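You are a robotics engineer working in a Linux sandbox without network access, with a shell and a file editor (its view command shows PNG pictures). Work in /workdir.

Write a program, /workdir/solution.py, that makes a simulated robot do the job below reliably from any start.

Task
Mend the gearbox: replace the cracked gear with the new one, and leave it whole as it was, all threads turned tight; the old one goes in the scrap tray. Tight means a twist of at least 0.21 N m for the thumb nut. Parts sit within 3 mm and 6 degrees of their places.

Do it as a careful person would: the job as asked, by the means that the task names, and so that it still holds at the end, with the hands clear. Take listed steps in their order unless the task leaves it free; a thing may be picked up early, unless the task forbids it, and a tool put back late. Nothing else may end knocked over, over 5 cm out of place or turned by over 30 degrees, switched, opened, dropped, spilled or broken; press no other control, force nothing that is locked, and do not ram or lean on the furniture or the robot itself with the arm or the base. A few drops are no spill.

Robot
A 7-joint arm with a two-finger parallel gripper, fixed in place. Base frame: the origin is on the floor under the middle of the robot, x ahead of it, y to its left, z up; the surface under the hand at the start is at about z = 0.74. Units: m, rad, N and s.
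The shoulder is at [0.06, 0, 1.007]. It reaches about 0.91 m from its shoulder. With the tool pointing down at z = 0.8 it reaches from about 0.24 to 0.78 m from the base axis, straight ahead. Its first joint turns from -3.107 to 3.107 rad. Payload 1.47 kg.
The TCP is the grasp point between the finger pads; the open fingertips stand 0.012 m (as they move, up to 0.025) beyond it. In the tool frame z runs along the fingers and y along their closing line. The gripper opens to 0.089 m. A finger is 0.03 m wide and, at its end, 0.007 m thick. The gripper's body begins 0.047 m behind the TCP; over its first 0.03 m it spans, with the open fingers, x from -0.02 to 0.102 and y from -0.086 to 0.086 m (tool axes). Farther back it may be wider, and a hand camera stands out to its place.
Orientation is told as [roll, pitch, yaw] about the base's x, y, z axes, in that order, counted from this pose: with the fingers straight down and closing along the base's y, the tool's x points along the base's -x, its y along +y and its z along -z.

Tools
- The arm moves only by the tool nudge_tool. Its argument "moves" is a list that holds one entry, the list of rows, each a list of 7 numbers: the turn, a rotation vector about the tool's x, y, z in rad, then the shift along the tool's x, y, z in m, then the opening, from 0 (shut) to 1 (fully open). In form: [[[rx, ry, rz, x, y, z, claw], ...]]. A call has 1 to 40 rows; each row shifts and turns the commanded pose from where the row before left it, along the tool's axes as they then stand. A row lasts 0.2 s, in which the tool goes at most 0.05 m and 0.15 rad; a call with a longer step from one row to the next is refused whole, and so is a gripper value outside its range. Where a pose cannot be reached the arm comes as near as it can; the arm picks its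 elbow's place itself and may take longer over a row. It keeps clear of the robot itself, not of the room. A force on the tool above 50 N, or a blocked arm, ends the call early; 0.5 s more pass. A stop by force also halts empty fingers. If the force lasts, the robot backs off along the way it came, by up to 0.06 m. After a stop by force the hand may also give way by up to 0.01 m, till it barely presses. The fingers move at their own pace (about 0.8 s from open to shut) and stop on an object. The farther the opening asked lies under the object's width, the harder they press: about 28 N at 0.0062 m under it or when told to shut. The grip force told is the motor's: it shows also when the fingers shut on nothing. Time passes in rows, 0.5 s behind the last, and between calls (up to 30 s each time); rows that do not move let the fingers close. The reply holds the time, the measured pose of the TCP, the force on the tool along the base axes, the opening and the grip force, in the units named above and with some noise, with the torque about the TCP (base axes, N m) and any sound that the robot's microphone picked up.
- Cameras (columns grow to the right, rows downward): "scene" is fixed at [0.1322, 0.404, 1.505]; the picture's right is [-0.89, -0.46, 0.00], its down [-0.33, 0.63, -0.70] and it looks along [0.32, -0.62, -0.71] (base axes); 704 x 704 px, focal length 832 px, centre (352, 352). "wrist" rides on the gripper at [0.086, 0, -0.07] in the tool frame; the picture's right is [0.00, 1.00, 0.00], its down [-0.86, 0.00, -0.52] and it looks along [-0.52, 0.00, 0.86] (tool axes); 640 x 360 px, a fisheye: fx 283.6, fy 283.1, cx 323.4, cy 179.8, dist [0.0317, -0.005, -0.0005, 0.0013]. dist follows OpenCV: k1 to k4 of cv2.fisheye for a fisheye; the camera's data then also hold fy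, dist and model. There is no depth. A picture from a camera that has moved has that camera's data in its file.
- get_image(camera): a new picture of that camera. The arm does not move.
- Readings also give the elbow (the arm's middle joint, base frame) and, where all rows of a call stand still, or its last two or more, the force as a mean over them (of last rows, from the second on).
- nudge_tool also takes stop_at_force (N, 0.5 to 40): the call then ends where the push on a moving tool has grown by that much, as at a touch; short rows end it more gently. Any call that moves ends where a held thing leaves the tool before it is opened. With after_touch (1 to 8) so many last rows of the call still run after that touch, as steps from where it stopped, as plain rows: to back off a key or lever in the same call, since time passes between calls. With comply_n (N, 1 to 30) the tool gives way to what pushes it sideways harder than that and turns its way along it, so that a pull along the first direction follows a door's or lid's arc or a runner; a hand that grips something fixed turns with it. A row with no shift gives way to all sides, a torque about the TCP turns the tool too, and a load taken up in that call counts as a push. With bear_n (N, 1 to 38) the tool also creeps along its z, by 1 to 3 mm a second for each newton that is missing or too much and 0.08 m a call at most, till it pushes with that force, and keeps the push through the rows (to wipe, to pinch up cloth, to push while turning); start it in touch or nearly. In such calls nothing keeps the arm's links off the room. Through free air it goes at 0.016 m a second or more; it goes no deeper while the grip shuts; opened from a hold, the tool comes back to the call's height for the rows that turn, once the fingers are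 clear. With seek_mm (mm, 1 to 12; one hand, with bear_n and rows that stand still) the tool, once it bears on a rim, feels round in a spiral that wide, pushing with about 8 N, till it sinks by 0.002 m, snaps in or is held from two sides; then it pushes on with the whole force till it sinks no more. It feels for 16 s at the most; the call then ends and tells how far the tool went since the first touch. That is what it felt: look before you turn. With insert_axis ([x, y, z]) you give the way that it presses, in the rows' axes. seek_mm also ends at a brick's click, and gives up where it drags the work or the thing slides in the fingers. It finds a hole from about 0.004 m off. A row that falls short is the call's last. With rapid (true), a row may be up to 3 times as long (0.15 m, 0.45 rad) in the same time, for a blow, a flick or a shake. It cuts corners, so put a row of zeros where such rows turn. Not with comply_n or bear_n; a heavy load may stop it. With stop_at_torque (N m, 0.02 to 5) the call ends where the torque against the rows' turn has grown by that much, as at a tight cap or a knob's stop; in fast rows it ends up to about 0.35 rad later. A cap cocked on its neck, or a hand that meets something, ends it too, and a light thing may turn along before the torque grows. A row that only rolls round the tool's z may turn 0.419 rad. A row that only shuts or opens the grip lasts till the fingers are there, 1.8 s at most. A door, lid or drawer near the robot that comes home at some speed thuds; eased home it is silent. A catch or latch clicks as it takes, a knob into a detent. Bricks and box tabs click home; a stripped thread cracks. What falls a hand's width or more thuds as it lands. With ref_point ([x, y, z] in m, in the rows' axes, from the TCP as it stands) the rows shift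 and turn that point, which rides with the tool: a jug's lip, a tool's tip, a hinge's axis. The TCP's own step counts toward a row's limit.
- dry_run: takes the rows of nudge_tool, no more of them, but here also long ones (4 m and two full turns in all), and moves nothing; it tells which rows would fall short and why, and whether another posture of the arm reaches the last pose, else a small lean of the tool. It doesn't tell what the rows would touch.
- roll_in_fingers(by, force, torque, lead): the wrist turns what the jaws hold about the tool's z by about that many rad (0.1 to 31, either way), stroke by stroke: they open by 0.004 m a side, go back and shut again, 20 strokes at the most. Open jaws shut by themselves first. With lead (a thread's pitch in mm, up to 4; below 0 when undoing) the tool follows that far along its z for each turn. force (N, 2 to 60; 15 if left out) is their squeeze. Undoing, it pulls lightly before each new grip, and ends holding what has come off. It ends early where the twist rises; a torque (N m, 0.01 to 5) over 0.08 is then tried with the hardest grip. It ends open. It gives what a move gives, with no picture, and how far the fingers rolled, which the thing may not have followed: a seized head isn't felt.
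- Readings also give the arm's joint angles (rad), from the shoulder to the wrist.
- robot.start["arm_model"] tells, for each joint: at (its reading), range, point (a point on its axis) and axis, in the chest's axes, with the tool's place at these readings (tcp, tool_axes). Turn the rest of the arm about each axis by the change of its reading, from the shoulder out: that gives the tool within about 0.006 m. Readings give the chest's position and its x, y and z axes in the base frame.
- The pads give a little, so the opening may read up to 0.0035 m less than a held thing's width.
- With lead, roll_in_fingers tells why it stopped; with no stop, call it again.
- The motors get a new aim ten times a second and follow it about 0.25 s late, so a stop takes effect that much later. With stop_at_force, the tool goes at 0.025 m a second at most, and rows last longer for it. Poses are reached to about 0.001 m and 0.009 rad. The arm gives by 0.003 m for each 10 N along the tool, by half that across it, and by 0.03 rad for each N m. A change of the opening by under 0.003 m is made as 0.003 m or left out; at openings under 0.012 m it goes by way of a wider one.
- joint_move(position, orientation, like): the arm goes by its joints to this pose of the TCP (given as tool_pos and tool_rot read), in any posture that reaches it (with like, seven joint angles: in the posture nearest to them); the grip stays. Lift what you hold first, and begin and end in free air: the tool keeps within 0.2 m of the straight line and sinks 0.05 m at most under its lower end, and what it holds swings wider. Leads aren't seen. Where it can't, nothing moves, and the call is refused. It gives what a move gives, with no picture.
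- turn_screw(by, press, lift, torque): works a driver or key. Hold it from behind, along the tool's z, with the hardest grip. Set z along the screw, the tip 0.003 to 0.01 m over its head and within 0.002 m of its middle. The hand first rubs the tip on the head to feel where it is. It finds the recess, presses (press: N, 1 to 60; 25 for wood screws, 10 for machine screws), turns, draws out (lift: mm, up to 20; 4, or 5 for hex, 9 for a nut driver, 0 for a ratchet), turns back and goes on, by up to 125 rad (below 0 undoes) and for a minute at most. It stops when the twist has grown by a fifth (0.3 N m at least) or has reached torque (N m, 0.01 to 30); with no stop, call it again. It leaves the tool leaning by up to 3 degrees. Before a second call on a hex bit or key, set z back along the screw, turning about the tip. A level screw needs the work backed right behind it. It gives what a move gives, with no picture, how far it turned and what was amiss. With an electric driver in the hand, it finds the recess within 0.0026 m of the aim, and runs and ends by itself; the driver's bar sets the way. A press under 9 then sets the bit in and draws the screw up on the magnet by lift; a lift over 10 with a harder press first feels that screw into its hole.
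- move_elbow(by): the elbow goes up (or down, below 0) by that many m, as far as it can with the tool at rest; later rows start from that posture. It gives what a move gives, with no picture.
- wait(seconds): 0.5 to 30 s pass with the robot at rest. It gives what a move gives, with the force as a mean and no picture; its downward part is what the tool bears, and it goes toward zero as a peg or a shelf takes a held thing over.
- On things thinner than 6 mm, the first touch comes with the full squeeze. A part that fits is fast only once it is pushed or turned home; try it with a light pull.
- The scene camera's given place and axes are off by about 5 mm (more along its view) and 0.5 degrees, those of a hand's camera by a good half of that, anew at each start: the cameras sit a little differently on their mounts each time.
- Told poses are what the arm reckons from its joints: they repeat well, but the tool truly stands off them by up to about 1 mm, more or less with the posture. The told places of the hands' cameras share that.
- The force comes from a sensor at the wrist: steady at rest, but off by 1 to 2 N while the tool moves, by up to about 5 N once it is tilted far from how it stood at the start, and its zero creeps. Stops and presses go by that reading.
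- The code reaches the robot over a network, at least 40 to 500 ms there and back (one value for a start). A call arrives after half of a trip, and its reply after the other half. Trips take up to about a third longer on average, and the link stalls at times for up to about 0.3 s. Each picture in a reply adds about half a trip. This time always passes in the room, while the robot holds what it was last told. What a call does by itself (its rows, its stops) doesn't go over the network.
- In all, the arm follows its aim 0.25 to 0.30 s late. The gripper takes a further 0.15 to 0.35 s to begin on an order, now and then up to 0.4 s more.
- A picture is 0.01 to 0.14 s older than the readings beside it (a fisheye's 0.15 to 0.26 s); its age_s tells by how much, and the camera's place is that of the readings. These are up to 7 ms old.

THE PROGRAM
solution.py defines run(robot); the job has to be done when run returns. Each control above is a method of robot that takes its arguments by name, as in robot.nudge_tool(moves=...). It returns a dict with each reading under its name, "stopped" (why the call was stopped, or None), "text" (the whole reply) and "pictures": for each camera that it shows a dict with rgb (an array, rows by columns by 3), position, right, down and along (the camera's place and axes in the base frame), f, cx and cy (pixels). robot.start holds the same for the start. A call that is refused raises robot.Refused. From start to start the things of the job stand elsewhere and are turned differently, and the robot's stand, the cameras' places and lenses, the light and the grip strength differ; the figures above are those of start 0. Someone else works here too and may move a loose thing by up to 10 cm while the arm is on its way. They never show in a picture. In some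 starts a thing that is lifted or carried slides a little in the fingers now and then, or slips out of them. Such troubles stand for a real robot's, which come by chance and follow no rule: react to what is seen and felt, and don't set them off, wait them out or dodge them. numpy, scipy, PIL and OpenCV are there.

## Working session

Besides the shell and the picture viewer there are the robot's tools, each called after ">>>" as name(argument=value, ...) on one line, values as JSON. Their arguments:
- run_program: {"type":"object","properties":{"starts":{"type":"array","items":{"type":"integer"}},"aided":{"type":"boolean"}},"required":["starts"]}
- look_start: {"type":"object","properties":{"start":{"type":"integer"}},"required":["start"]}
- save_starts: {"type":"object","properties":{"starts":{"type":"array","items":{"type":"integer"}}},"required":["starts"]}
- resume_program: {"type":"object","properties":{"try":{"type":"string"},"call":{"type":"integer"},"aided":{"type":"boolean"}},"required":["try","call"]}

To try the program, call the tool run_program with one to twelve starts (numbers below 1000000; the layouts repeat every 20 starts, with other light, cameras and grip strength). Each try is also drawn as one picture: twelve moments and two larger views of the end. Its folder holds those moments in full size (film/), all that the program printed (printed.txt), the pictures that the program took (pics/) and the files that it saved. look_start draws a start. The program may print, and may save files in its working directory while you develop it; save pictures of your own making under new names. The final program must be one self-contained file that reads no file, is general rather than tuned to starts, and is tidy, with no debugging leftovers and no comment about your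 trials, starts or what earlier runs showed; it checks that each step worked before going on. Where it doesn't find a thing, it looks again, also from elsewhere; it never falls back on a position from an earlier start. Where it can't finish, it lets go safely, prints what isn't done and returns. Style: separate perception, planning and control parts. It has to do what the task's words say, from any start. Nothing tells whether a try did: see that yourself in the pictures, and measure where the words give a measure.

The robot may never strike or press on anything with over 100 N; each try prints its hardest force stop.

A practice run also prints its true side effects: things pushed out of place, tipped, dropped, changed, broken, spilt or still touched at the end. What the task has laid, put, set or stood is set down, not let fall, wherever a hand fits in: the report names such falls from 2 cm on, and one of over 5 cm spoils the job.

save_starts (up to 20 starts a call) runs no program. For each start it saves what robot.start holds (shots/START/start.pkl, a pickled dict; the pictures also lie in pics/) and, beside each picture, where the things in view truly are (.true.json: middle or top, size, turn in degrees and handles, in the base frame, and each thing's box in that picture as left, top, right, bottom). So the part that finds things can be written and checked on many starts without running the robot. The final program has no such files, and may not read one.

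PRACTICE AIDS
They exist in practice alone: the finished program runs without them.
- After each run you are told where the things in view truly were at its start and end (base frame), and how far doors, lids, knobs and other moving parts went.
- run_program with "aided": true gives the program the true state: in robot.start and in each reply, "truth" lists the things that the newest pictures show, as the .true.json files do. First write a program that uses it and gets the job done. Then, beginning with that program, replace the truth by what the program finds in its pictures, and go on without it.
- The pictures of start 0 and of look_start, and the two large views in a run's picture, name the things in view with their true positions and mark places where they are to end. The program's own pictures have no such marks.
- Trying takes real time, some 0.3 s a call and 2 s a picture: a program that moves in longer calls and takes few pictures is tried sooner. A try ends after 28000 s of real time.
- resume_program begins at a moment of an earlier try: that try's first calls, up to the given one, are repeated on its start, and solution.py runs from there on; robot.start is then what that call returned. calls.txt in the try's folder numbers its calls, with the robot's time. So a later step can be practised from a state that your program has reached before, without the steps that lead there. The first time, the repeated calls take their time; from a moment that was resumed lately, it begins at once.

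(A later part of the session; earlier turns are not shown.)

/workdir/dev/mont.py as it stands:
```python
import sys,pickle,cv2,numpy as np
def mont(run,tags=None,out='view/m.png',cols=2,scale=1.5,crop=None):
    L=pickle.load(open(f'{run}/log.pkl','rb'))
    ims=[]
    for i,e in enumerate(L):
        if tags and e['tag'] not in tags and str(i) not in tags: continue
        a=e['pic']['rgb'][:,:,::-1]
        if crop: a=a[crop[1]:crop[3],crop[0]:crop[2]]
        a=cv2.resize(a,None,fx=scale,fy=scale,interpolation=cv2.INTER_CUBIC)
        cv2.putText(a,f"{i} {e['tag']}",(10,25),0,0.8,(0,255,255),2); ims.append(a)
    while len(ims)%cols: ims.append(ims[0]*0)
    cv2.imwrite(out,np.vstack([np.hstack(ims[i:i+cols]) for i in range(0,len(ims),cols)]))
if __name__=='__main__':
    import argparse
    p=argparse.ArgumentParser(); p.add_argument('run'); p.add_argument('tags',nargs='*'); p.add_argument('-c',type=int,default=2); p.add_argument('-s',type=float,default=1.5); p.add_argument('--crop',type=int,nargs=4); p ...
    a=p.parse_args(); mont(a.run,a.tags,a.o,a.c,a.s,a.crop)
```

```bash
cd /workdir; cut -c1-400 $(ls -d runs/* | tail -1)/printed.txt | sed 's/ w 0.04.*//' | grep -v -e ^chest -e ^elbow
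```

```text
1 go [ 0.478 -0.068  0.87 ] t 3.7 p [0.4783, -0.0684, 0.8709] r [-0.002, -0.003, 1.572] F [0.1, 0.0, 0.0] T [-0.01, 0.02, 0.0]
2 zero t 4.9 p [0.4784, -0.0684, 0.871] r [-0.002, -0.003, 1.572] F [0.2, 0.0, -0.1] T [-0.01, 0.02, 0.0]
3 zero t 6.1 p [0.4784, -0.0684, 0.871] r [-0.002, -0.003, 1.572] F [0.3, 0.1, 0.0] T [-0.01, 0.04, 0.0]
4 zero t 7.3 p [0.4784, -0.0684, 0.871] r [-0.002, -0.003, 1.572] F [0.2, -0.1, 0.0] T [0.01, 0.04, 0.0]
5 go [ 0.478 -0.068  0.87 ] t 8.7 p [0.4779, -0.0678, 0.8694] r [0.005, 0.002, 1.573] F [0.4, 0.1, -0.5] T [-0.01, 0.06, 0.01]
6 go [ 0.478 -0.068  0.87 ] t 10.1 p [0.4778, -0.068, 0.8708] r [-0.002, -0.003, 1.564] F [0.2, -0.2, -0.4] T [0.03, 0.03, 0.01]
7 go [ 0.478 -0.068  0.87 ] t 11.5 p [0.4776, -0.0677, 0.8698] r [-0.007, 0.005, 1.572] F [0.4, 0.2, -0.1] T [-0.03, 0.06, 0.0]
8 go [ 0.478 -0.068  0.87 ] t 12.9 p [0.4778, -0.0677, 0.8698] r [0.005, 0.0, 1.573] F [0.2, 0.3, 0.1] T [-0.04, 0.03, 0.0]
9 go [ 0.478 -0.068  0.87 ] t 14.3 p [0.4786, -0.0688, 0.8698] r [0.005, 0.0, 1.573] F [0.3, 0.2, -0.5] T [-0.03, 0.06, 0.0]
10 x.2 t 15.3 p [0.4786, -0.0687, 0.8698] r [0.005, 0.002, 1.573] F [0.2, 0.2, -0.6] T [-0.02, 0.03, 0.0]
11 x.2 t 16.3 p [0.4786, -0.0687, 0.8698] r [0.005, 0.002, 1.573] F [0.2, 0.2, -0.6] T [-0.03, 0.03, -0.01]
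12 x.2 t 17.3 p [0.4786, -0.0687, 0.8698] r [0.005, 0.002, 1.573] F [0.3, 0.3, -0.4] T [-0.04, 0.05, 0.0]
13 x.2 t 18.3 p [0.4786, -0.0687, 0.8698] r [0.005, 0.002, 1.573] F [0.3, 0.1, -0.5] T [-0.01, 0.05, -0.01]
14 x.2 t 19.3 p [0.4786, -0.0687, 0.8698] r [0.005, 0.002, 1.573] F [0.3, 0.2, -0.4] T [-0.02, 0.05, -0.01]
15 x.2 t 20.3 p [0.4789, -0.0698, 0.8697] r [0.005, 0.0, 1.573] F [0.0, 0.0, -0.3] T [0.0, 0.0, -0.01]
16 z1 t 21.3 p [0.4789, -0.0699, 0.8685] r [0.005, 0.0, 1.573] F [0.3, 0.0, -0.2] T [0.01, 0.05, 0.0]
17 z1 t 22.3 p [0.4788, -0.0698, 0.8676] r [0.005, 0.0, 1.573] F [0.4, -0.3, -0.4] T [0.04, 0.06, -0.01]
18 z1 t 23.3 p [0.4788, -0.0698, 0.8677] r [0.005, 0.002, 1.573] F [0.4, -0.4, -0.2] T [0.05, 0.05, 0.0]
19 z1 t 24.3 p [0.479, -0.0697, 0.8665] r [0.005, 0.0, 1.573] F [0.0, -0.1, -0.2] T [0.02, -0.01, 0.0]
20 z1 t 25.3 p [0.4788, -0.0695, 0.8656] r [0.005, 0.0, 1.573] F [0.6, 0.0, -0.3] T [0.01, 0.09, 0.0]
21 z1 t 26.3 p [0.479, -0.0696, 0.8646] r [0.005, 0.0, 1.573] F [0.4, 0.1, -0.1] T [-0.01, 0.05, -0.01]
22 z-5 t 27.3 p [0.4785, -0.0695, 0.8698] r [-0.002, -0.003, 1.572] F [0.1, 0.1, 0.2] T [-0.03, 0.01, 0.0]
23 z-5 t 28.3 p [0.4781, -0.0697, 0.8739] r [-0.002, -0.003, 1.572] F [-0.2, 0.0, -0.5] T [0.0, -0.01, 0.0]
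24 z-5 t 29.3 p [0.4785, -0.0691, 0.8792] r [0.0, -0.003, 1.572] F [0.3, 0.0, -0.3] T [0.0, 0.04, 0.0]
25 z-5 t 30.3 p [0.4789, -0.07, 0.8841] r [-0.002, -0.003, 1.572] F [0.1, -0.2, 0.2] T [0.03, 0.01, 0.01]
26 z5 t 31.3 p [0.4785, -0.0699, 0.8786] r [0.0, -0.003, 1.572] F [0.2, 0.0, -0.2] T [0.0, 0.03, 0.0]
27 z5 t 32.3 p [0.479, -0.0699, 0.874] r [-0.002, -0.003, 1.572] F [0.2, 0.0, 0.0] T [-0.01, 0.03, 0.0]
28 z5 t 33.3 p [0.4788, -0.07, 0.869] r [0.0, -0.003, 1.572] F [0.0, -0.3, -0.3] T [0.03, -0.01, 0.0]
29 z5 t 34.3 p [0.4789, -0.0691, 0.8636] r [-0.002, -0.003, 1.572] F [0.3, 0.0, -0.1] T [0.0, 0.05, 0.0]
30 go [ 0.478 -0.068  0.838] t 35.7 p [0.4777, -0.0686, 0.8381] r [0.004, 0.002, 1.572] F [0.3, -0.4, -0.1] T [0.05, 0.05, -0.01]
31 go [ 0.478 -0.068  0.838] t 37.1 p [0.4787, -0.0682, 0.8384] r [0.002, 0.002, 1.572] F [0.6, -0.4, -0.2] T [0.06, 0.08, -0.01]
32 roll 
 clock: 89.2
tool_pos: [0.478, -0.0681, 0.8409]
tool_rot: [-0.007, -0.001, -2.14]
ft_force: [-0.1, -0.4, -0.4]
mean force: [-0.09, -0.26, -0.47]
ft_torque: [0.05, -0.01, -0.01]
grip_width: 0.0428
gripper_force: 0.2
joint angles: [-0.291, 0.051, 0.129, 2.379, -0.009, 0.719, -1.157]
fingers rolled: -12.008
strokes: 5 
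KEYS ['stopped', 'text', 'clock', 'tool_pos', 'tool_rot', 'ft_force', 'mean force', 'ft_torque', 'grip_width', 'gripper_force', 'joint angles', 'elbow', 'chest position', 'chest axes', 'fingers rolled', 'strokes', 'truth', 'pictures'] []
[{'name': 'thumb nut', 'centre': [0.478, -0.068, 0.821], 'size': [0.03, 0.029, 0.017], 'yaw': -123.0, 'tilt': 0, 'foot_top_z': [0.812, 0.829]}, {'name': 'thumb nut', 'centre': [0.478, -0.252, 0.818], 'size': [0.03, 0.029, 0.017], 'yaw': -90.0, 'tilt': 0, 'foot_top_z': [0.81, 0.827]}]
33 roll 
 clock: 151.0
tool_pos: [0.4781, -0.0681, 0.8432]
tool_rot: [-0.003, -0.021, -2.71]
ft_force: [-0.1, 0.1, -0.1]
mean force: [0.05, 0.11, -0.14]
ft_torque: [-0.02, 0.0, 0.0]
grip_width: 0.0436
gripper_force: 0.1
joint angles: [-0.154, 0.052, -0.005, 2.367, -0.012, 0.742, -0.581]
fingers rolled: -12.008
strokes: 6 
KEYS ['stopped', 'text', 'clock', 'tool_pos', 'tool_rot', 'ft_force', 'mean force', 'ft_torque', 'grip_width', 'gripper_force', 'joint angles', 'elbow', 'chest position', 'chest axes', 'fingers rolled', 'strokes', 'truth', 'pictures'] []
[{'name': 'thumb nut', 'centre': [0.478, -0.068, 0.823], 'size': [0.03, 0.029, 0.017], 'yaw': -156.0, 'tilt': 0, 'foot_top_z': [0.815, 0.832]}, {'name': 'thumb nut', 'centre': [0.478, -0.252, 0.818], 'size': [0.03, 0.029, 0.017], 'yaw': -90.0, 'tilt': 0, 'foot_top_z': [0.81, 0.827]}]
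34 roll 
 clock: 218.5
tool_pos: [0.4783, -0.0676, 0.845]
tool_rot: [0.014, -0.019, 3.006]
ft_force: [-0.1, 0.3, -0.1]
mean force: [-0.14, 0.23, -0.33]
ft_torque: [-0.05, 0.01, -0.01]
grip_width: 0.0436
gripper_force: 0.1
joint angles: [-0.101, 0.049, -0.054, 2.365, -0.017, 0.747, -0.005]
fingers rolled: -12.008
strokes: 6 
KEYS ['stopped', 'text', 'clock', 'tool_pos', 'tool_rot', 'ft_force', 'mean force', 'ft_torque', 'grip_width', 'gripper_force', 'joint angles', 'elbow', 'chest position', 'chest axes', 'fingers rolled', 'strokes', 'truth', 'pictures'] []
[{'name': 'thumb nut', 'centre': [0.478, -0.068, 0.826], 'size': [0.03, 0.029, 0.017], 'yaw': 172.0, 'tilt': 0, 'foot_top_z': [0.817, 0.834]}, {'name': 'thumb nut', 'centre': [0.478, -0.252, 0.818], 'size': [0.03, 0.029, 0.017], 'yaw': -90.0, 'tilt': 0, 'foot_top_z': [0.81, 0.827]}]
35 roll 
 clock: 293.0
tool_pos: [0.4786, -0.0681, 0.8476]
tool_rot: [-0.019, -0.033, -2.281]
ft_force: [0.0, 0.2, -0.3]
mean force: [-0.11, 0.12, -0.59]
ft_torque: [-0.03, 0.01, 0.01]
grip_width: 0.0428
gripper_force: 0.1
joint angles: [-0.113, 0.052, -0.04, 2.346, -0.023, 0.777, -0.998]
fingers rolled: -10.332
strokes: 8 
KEYS ['stopped', 'text', 'clock', 'tool_pos', 'tool_rot', 'ft_force', 'mean force', 'ft_torque', 'grip_width', 'gripper_force', 'joint angles', 'elbow', 'chest position', 'chest axes', 'fingers rolled', 'strokes', 'truth', 'pictures'] []
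[{'name': 'thumb nut', 'centre': [0.478, -0.068, 0.826], 'size': [0.03, 0.029, 0.017], 'yaw': -12.0, 'tilt': 0, 'foot_top_z': [0.817, 0.834]}, {'name': 'thumb nut', 'centre': [0.478, -0.252, 0.818], 'size': [0.03, 0.029, 0.017], 'yaw': -90.0, 'tilt': 0, 'foot_top_z': [0.81, 0.827]}]
36 roll 
 clock: 364.5
tool_pos: [0.4798, -0.067, 0.8499]
tool_rot: [0.017, -0.037, -2.922]
ft_force: [0.3, 0.2, -0.3]
mean force: [0.22, 0.17, -0.37]
ft_torque: [-0.02, 0.04, 0.0]
grip_width: 0.0452
gripper_force: 0.1
joint angles: [-0.089, 0.049, -0.058, 2.346, -0.037, 0.777, -0.34]
fingers rolled: -12.008
strokes: 6 
KEYS ['stopped', 'text', 'clock', 'tool_pos', 'tool_rot', 'ft_force', 'mean force', 'ft_torque', 'grip_width', 'gripper_force', 'joint angles', 'elbow', 'chest position', 'chest axes', 'fingers rolled', 'strokes', 'truth', 'pictures'] []
[{'name': 'thumb nut', 'centre': [0.478, -0.068, 0.826], 'size': [0.03, 0.029, 0.017], 'yaw': -9.0, 'tilt': 0, 'foot_top_z': [0.817, 0.834]}, {'name': 'thumb nut', 'centre': [0.478, -0.252, 0.818], 'size': [0.03, 0.029, 0.017], 'yaw': -90.0, 'tilt': 0, 'foot_top_z': [0.81, 0.827]}]
37 go [ 0.4798 -0.067   0.8899] t 366.5 p [0.4794, -0.0666, 0.8905] r [0.017, -0.033, -2.924] F [0.1, 0.2, -0.1] T [-0.03, 0.02, -0.01] w 0.0 22.8 stop None ['mean force: [0.11, 0.22, 0.06]']
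[{'name': 'thumb nut', 'centre': [0.478, -0.068, 0.826], 'size': [0.03, 0.029, 0.017], 'yaw': -9.0, 'tilt': 0, 'foot_top_z': [0.817, 0.834]}, {'name': 'thumb nut', 'centre': [0.478, -0.252, 0.818], 'size': [0.03, 0.029, 0.017], 'yaw': -90.0, 'tilt': 0, 'foot_top_z': [0.81, 0.827]}]
38 go [ 0.4794 -0.0366  0.8905] t 368.3 p [0.4796, -0.0372, 0.89] r [0.017, -0.035, -2.923] F [0.0, 0.3, -0.4] T [-0.06, 0.0, 0.0] w 0.0 22.8 stop None ['mean force: [0.09, 0.57, -0.43]']
```

```bash
cd /workdir; python3 dev/mont.py runs/003_start0 -c 3 -s 2 --crop 170 100 470 360
```

```text
(no output)
```

View /workdir/view/m.png

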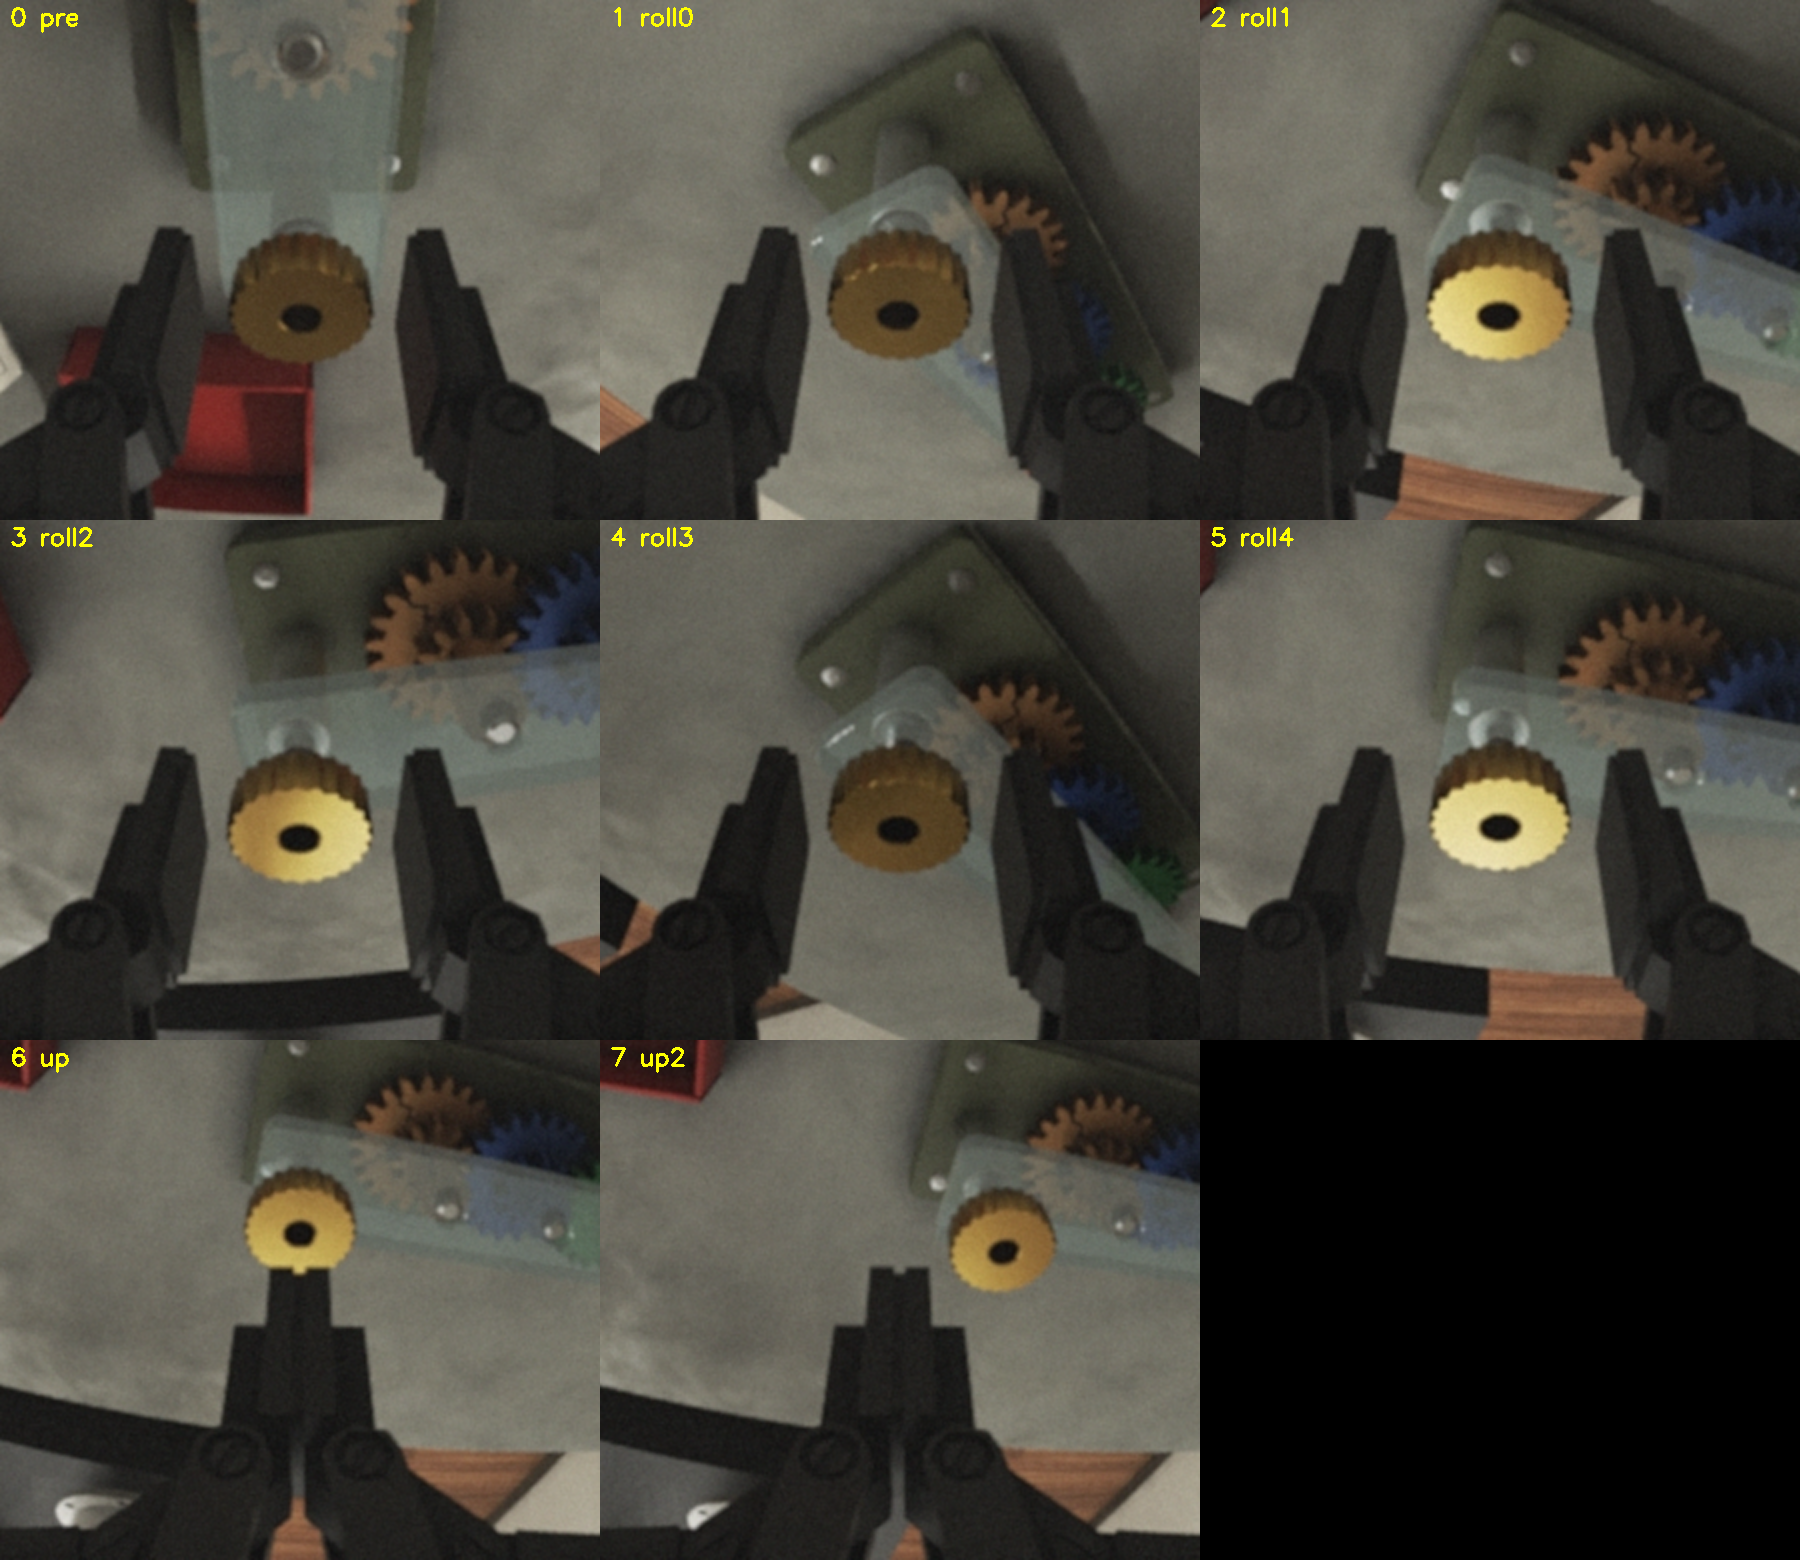

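```bash
cd /workdir; cat > dev/lib0.py <<'EOF'
import numpy as np, pickle, time
from scipy.spatial.transform import Rotation as Rot
R0=np.diag([-1.,1.,-1.])
def rot_of(rpy): return Rot.from_euler('xyz',rpy).as_matrix()@R0
def down(yaw): return rot_of([0,0,yaw])
class Arm:
    def __init__(s,robot):
        s.r=robot; s.last=robot.start; s.log=[]; s.n=0
        if 'tool_pos' not in s.last: s.last=robot.wait(seconds=0.5)
        s.claw=min(1.0,s.last['grip_width']/0.089) if s.last['gripper_force']<5 else 0.0
        s.sync()
    def sync(s):
        s.cp=s.p; s.cR=s.R
    @property
    def p(s): return np.array(s.last['tool_pos'],float)
    @property
    def R(s): return rot_of(s.last['tool_rot'])
    @property
    def q7(s): return s.last['joint angles'][6]
    @property
    def F(s): return np.array(s.last.get('mean force',s.last['ft_force']))
    def note(s,name,r,full=False):
        s.last=r; s.n+=1
        if full: print(s.n,name,'\n',r['text'],'\nKEYS',list(r.keys()),list(r.get('pictures',{}).keys()))
        else:
            extra=[l for l in r['text'].split('\n') if not l.startswith(('clock','tool_','ft_','grip','joint','elbow','chest','mean force'))]
            print(s.n,name,'t',r['clock'],'p',r['tool_pos'],'r',r['tool_rot'],'F',r.get('mean force',r['ft_force']),'T',r['ft_torque'],'w',r['grip_width'],r['gripper_force'],'q7',s.q7,r['stopped'] or '',extra or '')
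        return r
    def send(s,name,rows,**kw):
        s.n+=0
        r=s.note(name,s.r.nudge_tool(moves=[[[float(v) for v in x] for x in rows]],**kw))
        for x in rows:
            s.cp=s.cp+s.cR@np.array(x[3:6]); s.cR=s.cR@Rot.from_rotvec(x[:3]).as_matrix()
        if r['stopped'] or 'out of reach' in r['text'] or 'bear_n' in kw or 'comply_n' in kw: s.sync()
        return r
    def rows(s,p,R,claw,step=0.04,turn=0.14,n=None):
        p0,Ra=s.cp,s.cR
        rv=Rot.from_matrix(Ra.T@R).as_rotvec()
        n=n or max(1,int(np.ceil(max(np.linalg.norm(p-p0)/step,np.linalg.norm(rv)/turn))))
        out=[]; Rc=Ra
        for i in range(n):
            out.append([*(rv/n),*(Rc.T@(p-p0)/n),claw]); Rc=Rc@Rot.from_rotvec(rv/n).as_matrix()
        return out
    def go(s,p,R=None,claw=None,step=0.04,hold=2,**kw):
        if claw is not None: s.claw=claw
        rows=s.rows(np.array(p,float),s.cR if R is None else R,s.claw,step)+[[0,0,0,0,0,0,s.claw]]*hold
        return s.send('go %s'%np.round(p,4),rows,**kw)
    def up(s,dz,**kw): return s.go(s.cp+[0,0,dz],**kw)
    def spin(s,ang,dz=0,rate=0.4,hold=2,**kw):
        n=int(np.ceil(abs(ang)/rate))
        return s.send('spin %.2f'%ang,[[0,0,ang/n,0,0,dz/n,s.claw]]*n+[[0,0,0,0,0,0,s.claw]]*hold,**kw)
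    def grip(s,claw):
        s.claw=claw
        return s.send('grip',[[0,0,0,0,0,0,claw]])
    def pic(s,tag,cam='wrist'):
        r=s.r.get_image(camera=cam)
        s.log.append(dict(tag=tag,cam=cam,pic=r['pictures'][cam],pos=s.last['tool_pos'],rot=s.last['tool_rot'],w=s.last['grip_width'],truth=r.get('truth')))
        return r
    def show(s,name,tag=None):
        r=s.pic(tag or name)
        print('   TRUTH',[(t['centre'],t['yaw'],t['tilt']) for t in thing(r['truth'],name)])
        return thing(r['truth'],name)
    def save(s): pickle.dump(s.log,open('log.pkl','wb'))
def thing(truth,name):
    T=truth['things'] if isinstance(truth,dict) else truth
    return [t for t in T if t['name']==name and 'centre' in t]
EOF
cat > dev/e3.py <<'EOF'
def unscrew(a,xy):
    R=down(0.3)
    a.go([*xy,0.88],R,claw=0.47)
    z=0.8375
    a.go([*xy,z],R)
    for i in range(10):
        a.spin(2.75-a.q7,hold=0)
        a.grip(0)
        a.spin(-5.5,dz=-0.0011)
        a.up(0.002)
        a.show('thumb nut')
        if a.F[2]>-2.5:
            a.up(0.004)
            if a.F[2]>-2.5: break
            a.up(-0.004)
        a.up(-0.002,hold=0)
        a.grip(0.45)
    a.up(0.05)
    a.show('thumb nut')
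def put(a,xy,z,R):
    a.go([*xy,a.cp[2]],R)
    a.go([*xy,z+0.008],R)
    a.go([*xy,z-0.006],R,stop_at_force=3,step=0.002,hold=0)
    a.grip(a.last['grip_width']/0.089+0.2)
    a.up(0.06)
def run(robot):
    a=Arm(robot)
    try:
        unscrew(a,[0.478,-0.068])
        a.spin(1.2-a.q7)
        put(a,[0.37,-0.02],0.7675,down(np.pi/2))
        a.show('thumb nut')
        a.up(0.06)
        unscrew(a,[0.478,-0.252])
        a.spin(1.2-a.q7)
        put(a,[0.37,-0.09],0.7675,down(np.pi/2))
        a.show('thumb nut')
        a.up(0.06)
        a.go([0.478,-0.16,0.9],down(np.pi/2),claw=0.6)
        a.pic('cover')
        a.go([0.478,-0.16,0.9],down(0))
        a.pic('cover0')
    finally: a.save()
EOF
cat dev/lib0.py dev/e3.py > solution.py
```

```text
(no output)
```

>>> run_program(starts=[0], aided=true)

```text
start 0: the program ran to its end; ended at 227 s after 124 calls; force stops 0; side effects: none; picture: runs/004_start0/film.png
truly, at the start (base frame, m): new gear middle [0.445, -0.3, 0.762], turned -83.0 degrees; blue gear middle [0.478, -0.16, 0.784], turned -90.0 degrees; green gear middle [0.478, -0.202, 0.789], turned -90.0 degrees; acrylic cover middle [0.478, -0.16, 0.806], turned -90.0 degrees; thumb nut middle [0.478, -0.068, 0.818], turned -90.0 degrees; thumb nut middle [0.478, -0.252, 0.818], turned -90.0 degrees; cracked gear middle [0.478, -0.118, 0.779], turned -90.0 degrees; scrap tray top [0.528, 0.1, 0.744], turned -90.0 degrees; gearbox leaflet middle [0.726, -0.135, 0.873], turned -88.0 degrees; scrap tray middle [0.528, 0.1, 0.755], turned -90.0 degrees
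truly, at the end (base frame, m): new gear middle [0.445, -0.3, 0.762], turned -83.0 degrees; blue gear middle [0.478, -0.16, 0.784], turned -90.0 degrees; green gear middle [0.478, -0.202, 0.789], turned -90.0 degrees; acrylic cover middle [0.478, -0.16, 0.806], turned -90.0 degrees; thumb nut middle [0.37, -0.021, 0.749], turned 76.0 degrees; thumb nut middle [0.369, -0.089, 0.749], turned 92.0 degrees; cracked gear middle [0.478, -0.118, 0.779], turned -90.0 degrees; scrap tray top [0.528, 0.1, 0.744], turned -90.0 degrees; gearbox leaflet middle [0.726, -0.135, 0.873], turned -88.0 degrees; scrap tray middle [0.528, 0.1, 0.755], turned -90.0 degrees
005, -0.002, -0.771] F [1.14, 2.54, -0.42] T [0.08, -0.03, -0.01] w 0.0288 28.2 q7 -2.772  
93 go [ 0.478  -0.252   0.8472] t 201.7 p [0.4772, -0.2516, 0.8476] r [0.005, -0.002, -0.771] F [1.45, 2.41, -1.35] T [0.07, -0.01, 0.0] w 0.0288 28.6 q7 -2.773  
   TRUTH [([0.37, -0.021, 0.749], 76.0, 0), ([0.478, -0.252, 0.828], -42.0, 0)]
94 go [ 0.478  -0.252   0.8512] t 203.4 p [0.4774, -0.2528, 0.8531] r [0.003, -0.003, -0.778] F [0.12, -0.14, -1.1] T [0.01, 0.05, -0.01] w 0.0288 27.8 q7 -2.773  
95 go [ 0.478  -0.252   0.9012] t 205.1 p [0.477, -0.2527, 0.9033] r [0.003, 0.0, -0.779] F [0.03, 0.25, -0.83] T [0.01, 0.07, -0.01] w 0.0288 27.9 q7 -2.831  
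   TRUTH [([0.37, -0.021, 0.749], 76.0, 0), ([0.477, -0.254, 0.883], -43.0, 0)]
96 spin 4.03 t 208.8 p [0.4773, -0.2521, 0.9024] r [-0.004, 0.0, 1.477] F [0.04, 0.2, -0.87] T [-0.07, 0.02, 0.0] w 0.0288 27.3 q7 1.155  
97 go [ 0.37   -0.09    0.9012] t 211.0 p [0.3686, -0.091, 0.9028] r [-0.002, -0.007, 1.571] F [-0.08, 0.57, -0.86] T [0.0, 0.03, -0.01] w 0.0288 28.2 q7 1.087  
98 go [ 0.37   -0.09    0.7755] t 213.0 p [0.369, -0.0903, 0.7773] r [0.0, -0.002, 1.571] F [0.48, -0.3, -1.28] T [0.04, 0.02, 0.0] w 0.0288 27.7 q7 1.216  
99 go [ 0.37   -0.09    0.7615] t 215.3 p [0.3689, -0.0905, 0.7686] r [0.0, -0.002, 1.571] F [-0.2, 0.0, 0.1] T [-0.01, -0.05, 0.0] w 0.0288 27.8 q7 1.244 stopped in row 7: the force on the tool changed by as much as was asked; the commanded pose now lies on the row's line, as far along as the tool got ["stopped in row 7: the force on the tool changed by as much as was asked; the commanded pose now lies on the row's line, as far along as the tool got"]
100 grip t 216.9 p [0.3689, -0.0905, 0.7686] r [0.0, -0.002, 1.571] F [-0.28, 0.02, -0.04] T [-0.02, -0.04, 0.0] w 0.0468 0.1 q7 1.244  
101 go [ 0.3689 -0.0905  0.8286] t 218.5 p [0.3689, -0.0906, 0.8285] r [0.0, -0.002, 1.571] F [-0.13, 0.15, -0.1] T [0.02, 0.03, -0.01] w 0.0468 0.1 q7 1.131  
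   TRUTH [([0.37, -0.021, 0.749], 76.0, 0), ([0.369, -0.089, 0.749], 92.0, 0)]
102 go [ 0.3689 -0.0905  0.8886] t 220.4 p [0.3684, -0.0903, 0.8885] r [0.0, -0.002, 1.571] F [-0.37, 0.0, 0.0] T [0.04, 0.0, -0.01] w 0.0468 0.1 q7 1.105  
103 go [ 0.478 -0.16   0.9  ] t 222.4 p [0.4783, -0.1604, 0.9002] r [0.0, -0.002, 1.571] F [0.45, -0.36, -0.16] T [0.02, 0.02, 0.0] w 0.0536 0.1 q7 1.208  
104 go [ 0.478 -0.16   0.9  ] t 226.4 p [0.4782, -0.1605, 0.9002] r [0.0, -0.004, 0.004] F [-0.04, 0.0, -0.35] T [-0.02, 0.02, -0.01] w 0.054 0.1 q7 2.775
```

```bash
cd /workdir; cut -c1-260 $(ls -d runs/* | tail -1)/printed.txt | head -75
```

```text
1 go [ 0.478 -0.068  0.88 ] t 2.1 p [0.4784, -0.0677, 0.8808] r [0.003, 0.002, 0.302] F [0.58, 0.15, -0.66] T [-0.01, 0.0, 0.0] w 0.042 0.1 q7 2.662  
2 go [ 0.478  -0.068   0.8375] t 3.7 p [0.4785, -0.068, 0.8381] r [0.003, 0.002, 0.302] F [0.37, -0.21, -0.54] T [0.02, 0.01, 0.0] w 0.042 0.0 q7 2.707  
3 spin 0.04 t 4.7 p [0.4785, -0.068, 0.8382] r [0.004, 0.002, 0.262] F [-0.2, 0.3, -0.5] T [-0.05, -0.03, 0.0] w 0.042 0.1 q7 2.745  
4 grip t 6.6 p [0.4785, -0.0679, 0.8382] r [0.002, 0.002, 0.255] F [-0.02, 0.04, -0.21] T [-0.04, 0.01, 0.0] w 0.0288 28.1 q7 2.752  
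5 spin -5.50 t 10.6 p [0.4785, -0.0682, 0.8391] r [0.003, 0.002, -0.523] F [0.62, -0.29, 0.05] T [-0.03, 0.05, 0.03] w 0.0288 27.3 q7 -2.752  
6 go [ 0.478  -0.068   0.8406] t 12.1 p [0.4785, -0.0682, 0.8391] r [0.003, 0.002, -0.525] F [2.53, -0.47, -5.42] T [-0.04, 0.01, 0.03] w 0.0288 27.7 q7 -2.751  
   TRUTH [([0.478, -0.068, 0.82], -135.0, 0), ([0.478, -0.252, 0.818], -90.0, 0)]
7 go [ 0.478  -0.068   0.8386] t 13.4 p [0.4785, -0.0682, 0.8391] r [0.003, 0.002, -0.525] F [-0.6, 0.2, -1.3] T [0.0, 0.07, 0.01] w 0.0288 27.9 q7 -2.751  
8 grip t 14.8 p [0.4786, -0.0682, 0.8392] r [0.003, 0.002, -0.525] F [0.17, 0.12, -0.57] T [-0.01, 0.06, 0.0] w 0.04 0.0 q7 -2.751  
9 spin 5.50 t 18.4 p [0.4784, -0.0677, 0.8392] r [0.002, 0.0, 0.257] F [0.0, -0.1, -0.2] T [0.01, 0.01, 0.0] w 0.04 0.0 q7 2.737  
10 grip t 20.0 p [0.4783, -0.068, 0.8393] r [0.002, 0.0, 0.258] F [0.18, -0.2, -0.1] T [0.03, 0.03, -0.03] w 0.0292 27.6 q7 2.733  
11 spin -5.50 t 24.0 p [0.4783, -0.0679, 0.8405] r [0.003, 0.0, -0.527] F [0.68, 0.04, 0.04] T [0.03, 0.09, 0.01] w 0.0292 28.3 q7 -2.763  
12 go [ 0.478  -0.068   0.8417] t 25.4 p [0.4783, -0.0678, 0.8405] r [0.003, 0.0, -0.527] F [2.5, -0.55, -5.33] T [0.03, 0.08, 0.02] w 0.0292 28.3 q7 -2.763  
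   TRUTH [([0.478, -0.068, 0.821], 180.0, 0), ([0.478, -0.252, 0.818], -90.0, 0)]
13 go [ 0.478  -0.068   0.8397] t 26.8 p [0.4783, -0.0678, 0.8405] r [0.003, 0.0, -0.527] F [-0.6, 0.1, -1.2] T [0.03, 0.11, 0.0] w 0.0292 27.8 q7 -2.763  
14 grip t 28.2 p [0.4784, -0.0679, 0.8406] r [0.003, -0.002, -0.527] F [0.09, -0.08, -0.45] T [0.02, 0.03, 0.0] w 0.0404 0.0 q7 -2.763  
15 spin 5.51 t 31.8 p [0.4782, -0.0682, 0.8404] r [0.0, -0.002, 0.244] F [0.7, 0.0, -0.3] T [0.0, 0.11, 0.0] w 0.0404 0.0 q7 2.738  
16 grip t 33.4 p [0.4781, -0.0678, 0.8406] r [0.002, -0.002, 0.247] F [0.36, 0.36, -0.2] T [0.02, 0.07, 0.03] w 0.03 27.7 q7 2.733  
17 spin -5.50 t 37.4 p [0.4781, -0.0677, 0.8415] r [0.003, -0.001, -0.539] F [0.2, 0.08, -0.75] T [0.01, 0.03, 0.0] w 0.03 27.8 q7 -2.758  
18 go [ 0.478  -0.068   0.8428] t 38.8 p [0.4781, -0.0677, 0.8415] r [0.003, -0.003, -0.539] F [1.9, -0.43, -5.38] T [-0.01, -0.01, 0.01] w 0.03 27.9 q7 -2.758  
   TRUTH [([0.478, -0.068, 0.822], 135.0, 0), ([0.478, -0.252, 0.818], -90.0, 0)]
19 go [ 0.478  -0.068   0.8408] t 40.2 p [0.4781, -0.0677, 0.8415] r [0.002, -0.001, -0.539] F [-0.1, -0.1, -3.8] T [0.01, 0.03, 0.01] w 0.03 27.7 q7 -2.758  
20 grip t 41.6 p [0.4786, -0.0682, 0.8422] r [0.003, -0.003, -0.539] F [-0.08, -0.04, -1.05] T [0.0, -0.01, -0.01] w 0.04 0.1 q7 -2.758  
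21 spin 5.51 t 45.2 p [0.4782, -0.0685, 0.8421] r [0.002, -0.003, 0.235] F [0.1, 0.1, -0.1] T [-0.01, 0.02, -0.01] w 0.04 0.1 q7 2.74  
22 grip t 46.8 p [0.4781, -0.0681, 0.8422] r [0.003, -0.004, 0.239] F [-0.15, 0.68, 0.09] T [0.04, 0.03, -0.01] w 0.0296 27.9 q7 2.735  
23 spin -5.50 t 50.8 p [0.4781, -0.0677, 0.8431] r [0.003, -0.004, -0.548] F [-0.12, -0.2, -0.05] T [0.0, 0.01, 0.03] w 0.0296 27.6 q7 -2.752  
24 go [ 0.478  -0.068   0.8439] t 52.2 p [0.4781, -0.0677, 0.8431] r [0.003, -0.004, -0.548] F [1.7, -0.38, -5.24] T [-0.01, -0.03, 0.02] w 0.0296 28.1 q7 -2.752  
   TRUTH [([0.478, -0.068, 0.823], 89.0, 0), ([0.478, -0.252, 0.818], -90.0, 0)]
25 go [ 0.478  -0.068   0.8419] t 53.5 p [0.4781, -0.0677, 0.8431] r [0.003, -0.004, -0.548] F [-1.4, 0.3, -1.2] T [-0.02, 0.03, 0.02] w 0.0296 28.0 q7 -2.752  
26 grip t 54.7 p [0.4783, -0.0678, 0.8433] r [0.003, -0.004, -0.548] F [-0.1, 0.08, -0.47] T [0.0, 0.05, 0.0] w 0.04 0.1 q7 -2.752  
27 spin 5.50 t 58.3 p [0.4784, -0.0678, 0.8432] r [0.0, 0.0, 0.23] F [0.2, -0.1, -0.1] T [0.01, 0.03, 0.0] w 0.04 0.1 q7 2.749  
28 grip t 59.7 p [0.4785, -0.0677, 0.8431] r [0.0, 0.001, 0.234] F [0.15, -0.18, -0.03] T [0.05, 0.03, 0.01] w 0.0292 28.0 q7 2.745  
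29 spin -5.50 t 63.7 p [0.4782, -0.068, 0.8443] r [0.002, 0.002, -0.55] F [0.27, 0.27, -0.76] T [0.0, 0.05, 0.03] w 0.0288 27.8 q7 -2.754  
30 go [ 0.478 -0.068  0.845] t 65.1 p [0.4782, -0.068, 0.8443] r [0.002, 0.002, -0.55] F [1.99, -0.14, -5.28] T [-0.01, 0.02, 0.03] w 0.0288 28.0 q7 -2.754  
   TRUTH [([0.478, -0.068, 0.824], 44.0, 0), ([0.478, -0.252, 0.818], -90.0, 0)]
31 go [ 0.478 -0.068  0.843] t 66.5 p [0.4782, -0.068, 0.8443] r [0.002, 0.002, -0.55] F [0.0, 0.1, -3.7] T [0.0, 0.04, 0.02] w 0.0288 28.1 q7 -2.754  
32 grip t 67.7 p [0.4784, -0.0681, 0.8446] r [0.002, 0.0, -0.55] F [0.03, -0.08, -1.08] T [0.03, 0.06, -0.01] w 0.04 0.1 q7 -2.754  
33 spin 5.50 t 71.3 p [0.4783, -0.0682, 0.845] r [-0.002, -0.002, 0.23] F [0.2, 0.0, -0.1] T [-0.01, 0.03, 0.0] w 0.04 0.0 q7 2.749  
34 grip t 72.7 p [0.4782, -0.0678, 0.845] r [0.0, 0.0, 0.232] F [-0.02, 0.54, 0.01] T [0.05, 0.02, -0.01] w 0.0292 28.0 q7 2.745  
35 spin -5.50 t 76.7 p [0.4783, -0.0678, 0.846] r [-0.002, 0.002, -0.553] F [0.47, 0.0, 0.04] T [-0.01, 0.05, 0.02] w 0.0292 28.1 q7 -2.747  
36 go [ 0.478  -0.068   0.8461] t 78.1 p [0.4783, -0.0677, 0.846] r [-0.001, 0.002, -0.555] F [2.1, -0.23, -5.23] T [0.0, 0.02, 0.0] w 0.0292 27.5 q7 -2.745  
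   TRUTH [([0.478, -0.068, 0.825], 0.0, 0), ([0.478, -0.252, 0.818], -90.0, 0)]
37 go [ 0.478  -0.068   0.8441] t 79.5 p [0.4783, -0.0677, 0.846] r [-0.001, 0.002, -0.555] F [-0.8, 0.3, -1.2] T [-0.01, 0.09, -0.01] w 0.0292 28.0 q7 -2.745  
38 grip t 80.9 p [0.4783, -0.0678, 0.846] r [-0.001, 0.002, -0.555] F [-0.04, -0.09, -0.33] T [0.02, 0.02, -0.01] w 0.0404 0.1 q7 -2.745  
39 spin 5.50 t 84.5 p [0.4785, -0.0679, 0.8459] r [0.004, -0.001, 0.234] F [0.2, 0.0, -0.3] T [-0.01, 0.03, 0.0] w 0.0404 0.0 q7 2.737  
40 grip t 86.1 p [0.4785, -0.0678, 0.8459] r [0.004, -0.001, 0.238] F [0.2, 0.34, -0.17] T [0.01, 0.04, 0.0] w 0.03 28.0 q7 2.731  
41 spin -5.50 t 90.1 p [0.4784, -0.0678, 0.8476] r [-0.003, 0.002, -0.552] F [0.18, -0.08, -0.08] T [0.01, 0.02, -0.01] w 0.03 28.1 q7 -2.749  
42 go [ 0.478  -0.068   0.8472] t 91.5 p [0.4783, -0.0682, 0.8493] r [-0.003, 0.002, -0.552] F [0.3, -0.33, -0.98] T [0.02, 0.06, -0.02] w 0.03 28.3 q7 -2.749  
   TRUTH [([0.478, -0.068, 0.828], -46.0, 0), ([0.478, -0.252, 0.818], -90.0, 0)]
43 go [ 0.478  -0.068   0.8512] t 93.3 p [0.4783, -0.0679, 0.8534] r [-0.003, 0.002, -0.552] F [0.12, -0.27, -0.73] T [0.04, 0.0, 0.0] w 0.03 27.9 q7 -2.749  
44 go [ 0.478  -0.068   0.9012] t 94.9 p [0.4783, -0.0673, 0.9039] r [-0.003, 0.002, -0.552] F [0.08, -0.31, -0.82] T [0.07, 0.05, -0.01] w 0.03 28.0 q7 -2.747  
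   TRUTH [([0.478, -0.067, 0.883], -46.0, 0), ([0.478, -0.252, 0.818], -90.0, 0)]
45 spin 3.95 t 98.5 p [0.4785, -0.0681, 0.9037] r [0.0, -0.002, 1.793] F [0.07, -0.04, -0.99] T [0.0, 0.04, 0.0] w 0.03 28.6 q7 1.18  
46 go [ 0.37   -0.02    0.9012] t 100.3 p [0.3697, -0.0206, 0.9034] r [0.0, 0.002, 1.576] F [-0.55, 0.32, -0.96] T [0.01, 0.04, 0.0] w 0.03 27.9 q7 1.428  
47 go [ 0.37   -0.02    0.7755] t 102.3 p [0.37, -0.0194, 0.7777] r [0.0, 0.002, 1.576] F [0.72, -0.15, -1.21] T [0.01, 0.08, 0.0] w 0.03 28.3 q7 1.47  
48 go [ 0.37   -0.02    0.7615] t 104.3 p [0.3703, -0.0202, 0.7694] r [0.0, 0.002, 1.576] F [0.5, -0.3, -0.1] T [0.02, 0.06, 0.0] w 0.03 27.8 q7 1.478 stopped in row 7: the force on the tool changed by as much as was asked; the commanded pose now lies on the r
49 grip t 105.8 p [0.3703, -0.0202, 0.7694] r [0.0, 0.002, 1.576] F [0.35, -0.33, -0.23] T [0.03, 0.05, 0.0] w 0.048 0.0 q7 1.478  
50 go [ 0.3703 -0.0202  0.8294] t 107.4 p [0.3698, -0.0204, 0.8297] r [0.0, 0.002, 1.576] F [-0.21, 0.01, 0.39] T [-0.03, 0.06, 0.0] w 0.048 0.0 q7 1.438  
   TRUTH [([0.37, -0.021, 0.749], 76.0, 0), ([0.478, -0.252, 0.818], -90.0, 0)]
51 go [ 0.3703 -0.0202  0.8894] t 109.3 p [0.3703, -0.0205, 0.8893] r [0.0, 0.002, 1.576] F [-0.35, -0.2, -0.02] T [0.03, 0.0, -0.01] w 0.048 0.0 q7 1.428  
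52 go [ 0.478 -0.252  0.88 ] t 112.6 p [0.4775, -0.2527, 0.8794] r [-0.002, 0.002, 0.297] F [0.31, -0.38, -0.31] T [-0.03, 0.02, 0.0] w 0.042 0.0 q7 2.304  
53 go [ 0.478  -0.252   0.8375] t 114.2 p [0.4773, -0.2524, 0.8373] r [-0.002, 0.002, 0.298] F [0.19, -0.19, -0.28] T [0.02, 0.02, 0.0] w 0.042 0.0 q7 2.302  
54 spin 0.45 t 115.3 p [0.4773, -0.2523, 0.8375] r [0.0, 0.0, -0.152] F [0.3, 0.0, 0.1] T [0.01, 0.05, 0.0] w 0.042 0.0 q7 2.733  
55 grip t 116.8 p [0.4775, -0.2517, 0.8376] r [0.002, 0.002, -0.148] F [0.17, 0.69, 0.21] T [0.13, -0.02, 0.08] w 0.0296 28.1 q7 2.731  
56 spin -5.50 t 120.8 p [0.4778, -0.2513, 0.8385] r [0.0, 0.005, -0.93] F [0.61, 2.39, 0.46] T [0.03, 0.07, 0.0] w 0.0296 27.8 q7 -2.585  
57 go [ 0.478  -0.252   0.8406] t 122.2 p [0.4778, -0.2513, 0.8385] r [0.0, 0.007, -0.93] F [2.94, 1.31, -4.0] T [-0.01, -0.01, -0.02] w 0.0296 27.6 q7 -2.585  
   TRUTH [([0.37, -0.021, 0.749], 76.0, 0), ([0.478, -0.252, 0.82], -135.0, 0)]
58 go [ 0.478  -0.252   0.8386] t 123.5 p [0.4778, -0.2513, 0.8385] r [0.0, 0.007, -0.932] F [1.2, 2.4, 0.1] T [-0.01, 0.08, -0.01] w 0.0296 28.0 q7 -2.585  
59 grip t 124.9 p [0.4774, -0.2527, 0.8385] r [0.0, 0.007, -0.93] F [0.34, 0.48, -0.15] T [0.0, 0.03, 0.0] w 0.0396 0.2 q7 -2.588  
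60 spin 5.34 t 128.5 p [0.477, -0.2531, 0.8384] r [0.002, 0.0, 0.003] F [0.4, -0.1, -0.4] T [0.01, 0.06, -0.01] w 0.0396 0.1 q7 2.578  
61 grip t 129.9 p [0.4774, -0.252, 0.8388] r [0.003, 0.0, 0.007] F [-0.08, 1.4, 0.28] T [0.03, -0.01, 0.01] w 0.0296 28.3 q7 2.573  
62 spin -5.50 t 133.9 p [0.4775, -0.2515, 0.8398] r [0.004, 0.003, -0.768] F [0.05, 2.41, 0.29] T [0.01, 0.03, -0.01] w 0.0296 28.6 q7 -2.745  
63 go [ 0.478  -0.252   0.8417] t 135.3 p [0.4775, -0.2515, 0.8398] r [0.003, 0.004, -0.766] F [2.42, 1.58, -4.13] T [-0.03, 0.0, 0.02] w 0.0296 27.9 q7 -2.747  
   TRUTH [([0.37, -0.021, 0.749], 76.0, 0), ([0.478, -0.252, 0.821], -179.0, 0)]
64 go [ 0.478  -0.252   0.8397] t 136.7 p [0.4775, -0.2515, 0.8398] r [0.003, 0.004, -0.766] F [0.6, 2.6, 0.1] T [0.03, 0.04, 0.02] w 0.0296 27.9 q7 -2.747  
```

```bash
cd /workdir; cat > dev/e4.py <<'EOF'
def put(a,xy,z,R):
    a.go([*xy,a.cp[2]],R)
    a.go([*xy,z+0.008],R)
    a.go([*xy,z-0.006],R,stop_at_force=3,step=0.002,hold=0)
    a.grip(a.last['grip_width']/0.089+0.2)
    a.up(0.06)
def run(robot):
    a=Arm(robot)
    R=down(np.pi/2)
    try:
        a.go([0.478,-0.16,0.86],R,claw=0.6)
        a.pic('cover')
        a.go([0.478,-0.16,0.822],R)
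        a.grip(0)
        a.pic('coverheld')
        a.up(0.025,step=0.005)
        a.show('acrylic cover','coverup')
        a.up(0.04)
        a.show('acrylic cover','coverup2')
        put(a,[0.31,-0.2],0.765,R)
        a.show('acrylic cover','coverdown')
        a.up(0.06)
        a.pic('coverdown2')
        a.go([0.478,-0.16,0.88],down(0),claw=0.4)
        a.pic('gears')
        a.go([0.5,-0.16,0.86],down(0),claw=1)
        a.pic('gears2')
        for name,y,xy,zz in [('green gear',-0.202,[0.39,-0.2],0.777),('blue gear',-0.16,[0.39,0.07],0.787),('cracked gear',-0.118,[0.528,0.1],0.801)]:
            a.go([0.478,y,0.87],R,claw=0.36)
            a.pic(name+' above')
            a.go([0.478,y,0.8145],R)
            a.grip(0)
            a.pic(name+' held')
            a.up(0.04,step=0.005)
            a.up(0.04)
            a.show(name,name+' up')
            put(a,xy,zz,R)
            a.show(name,name+' down')
            a.go([*xy,0.89],R)
            a.go([0.5,-0.16,0.87],down(0),claw=1)
            a.pic('after '+name)
    finally: a.save()
EOF
cat dev/lib0.py dev/e4.py > solution.py; tail -2 runs/004_start0/calls.txt
```

```text
123 226.4 s nudge_tool
124 226.7 s get_image
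```

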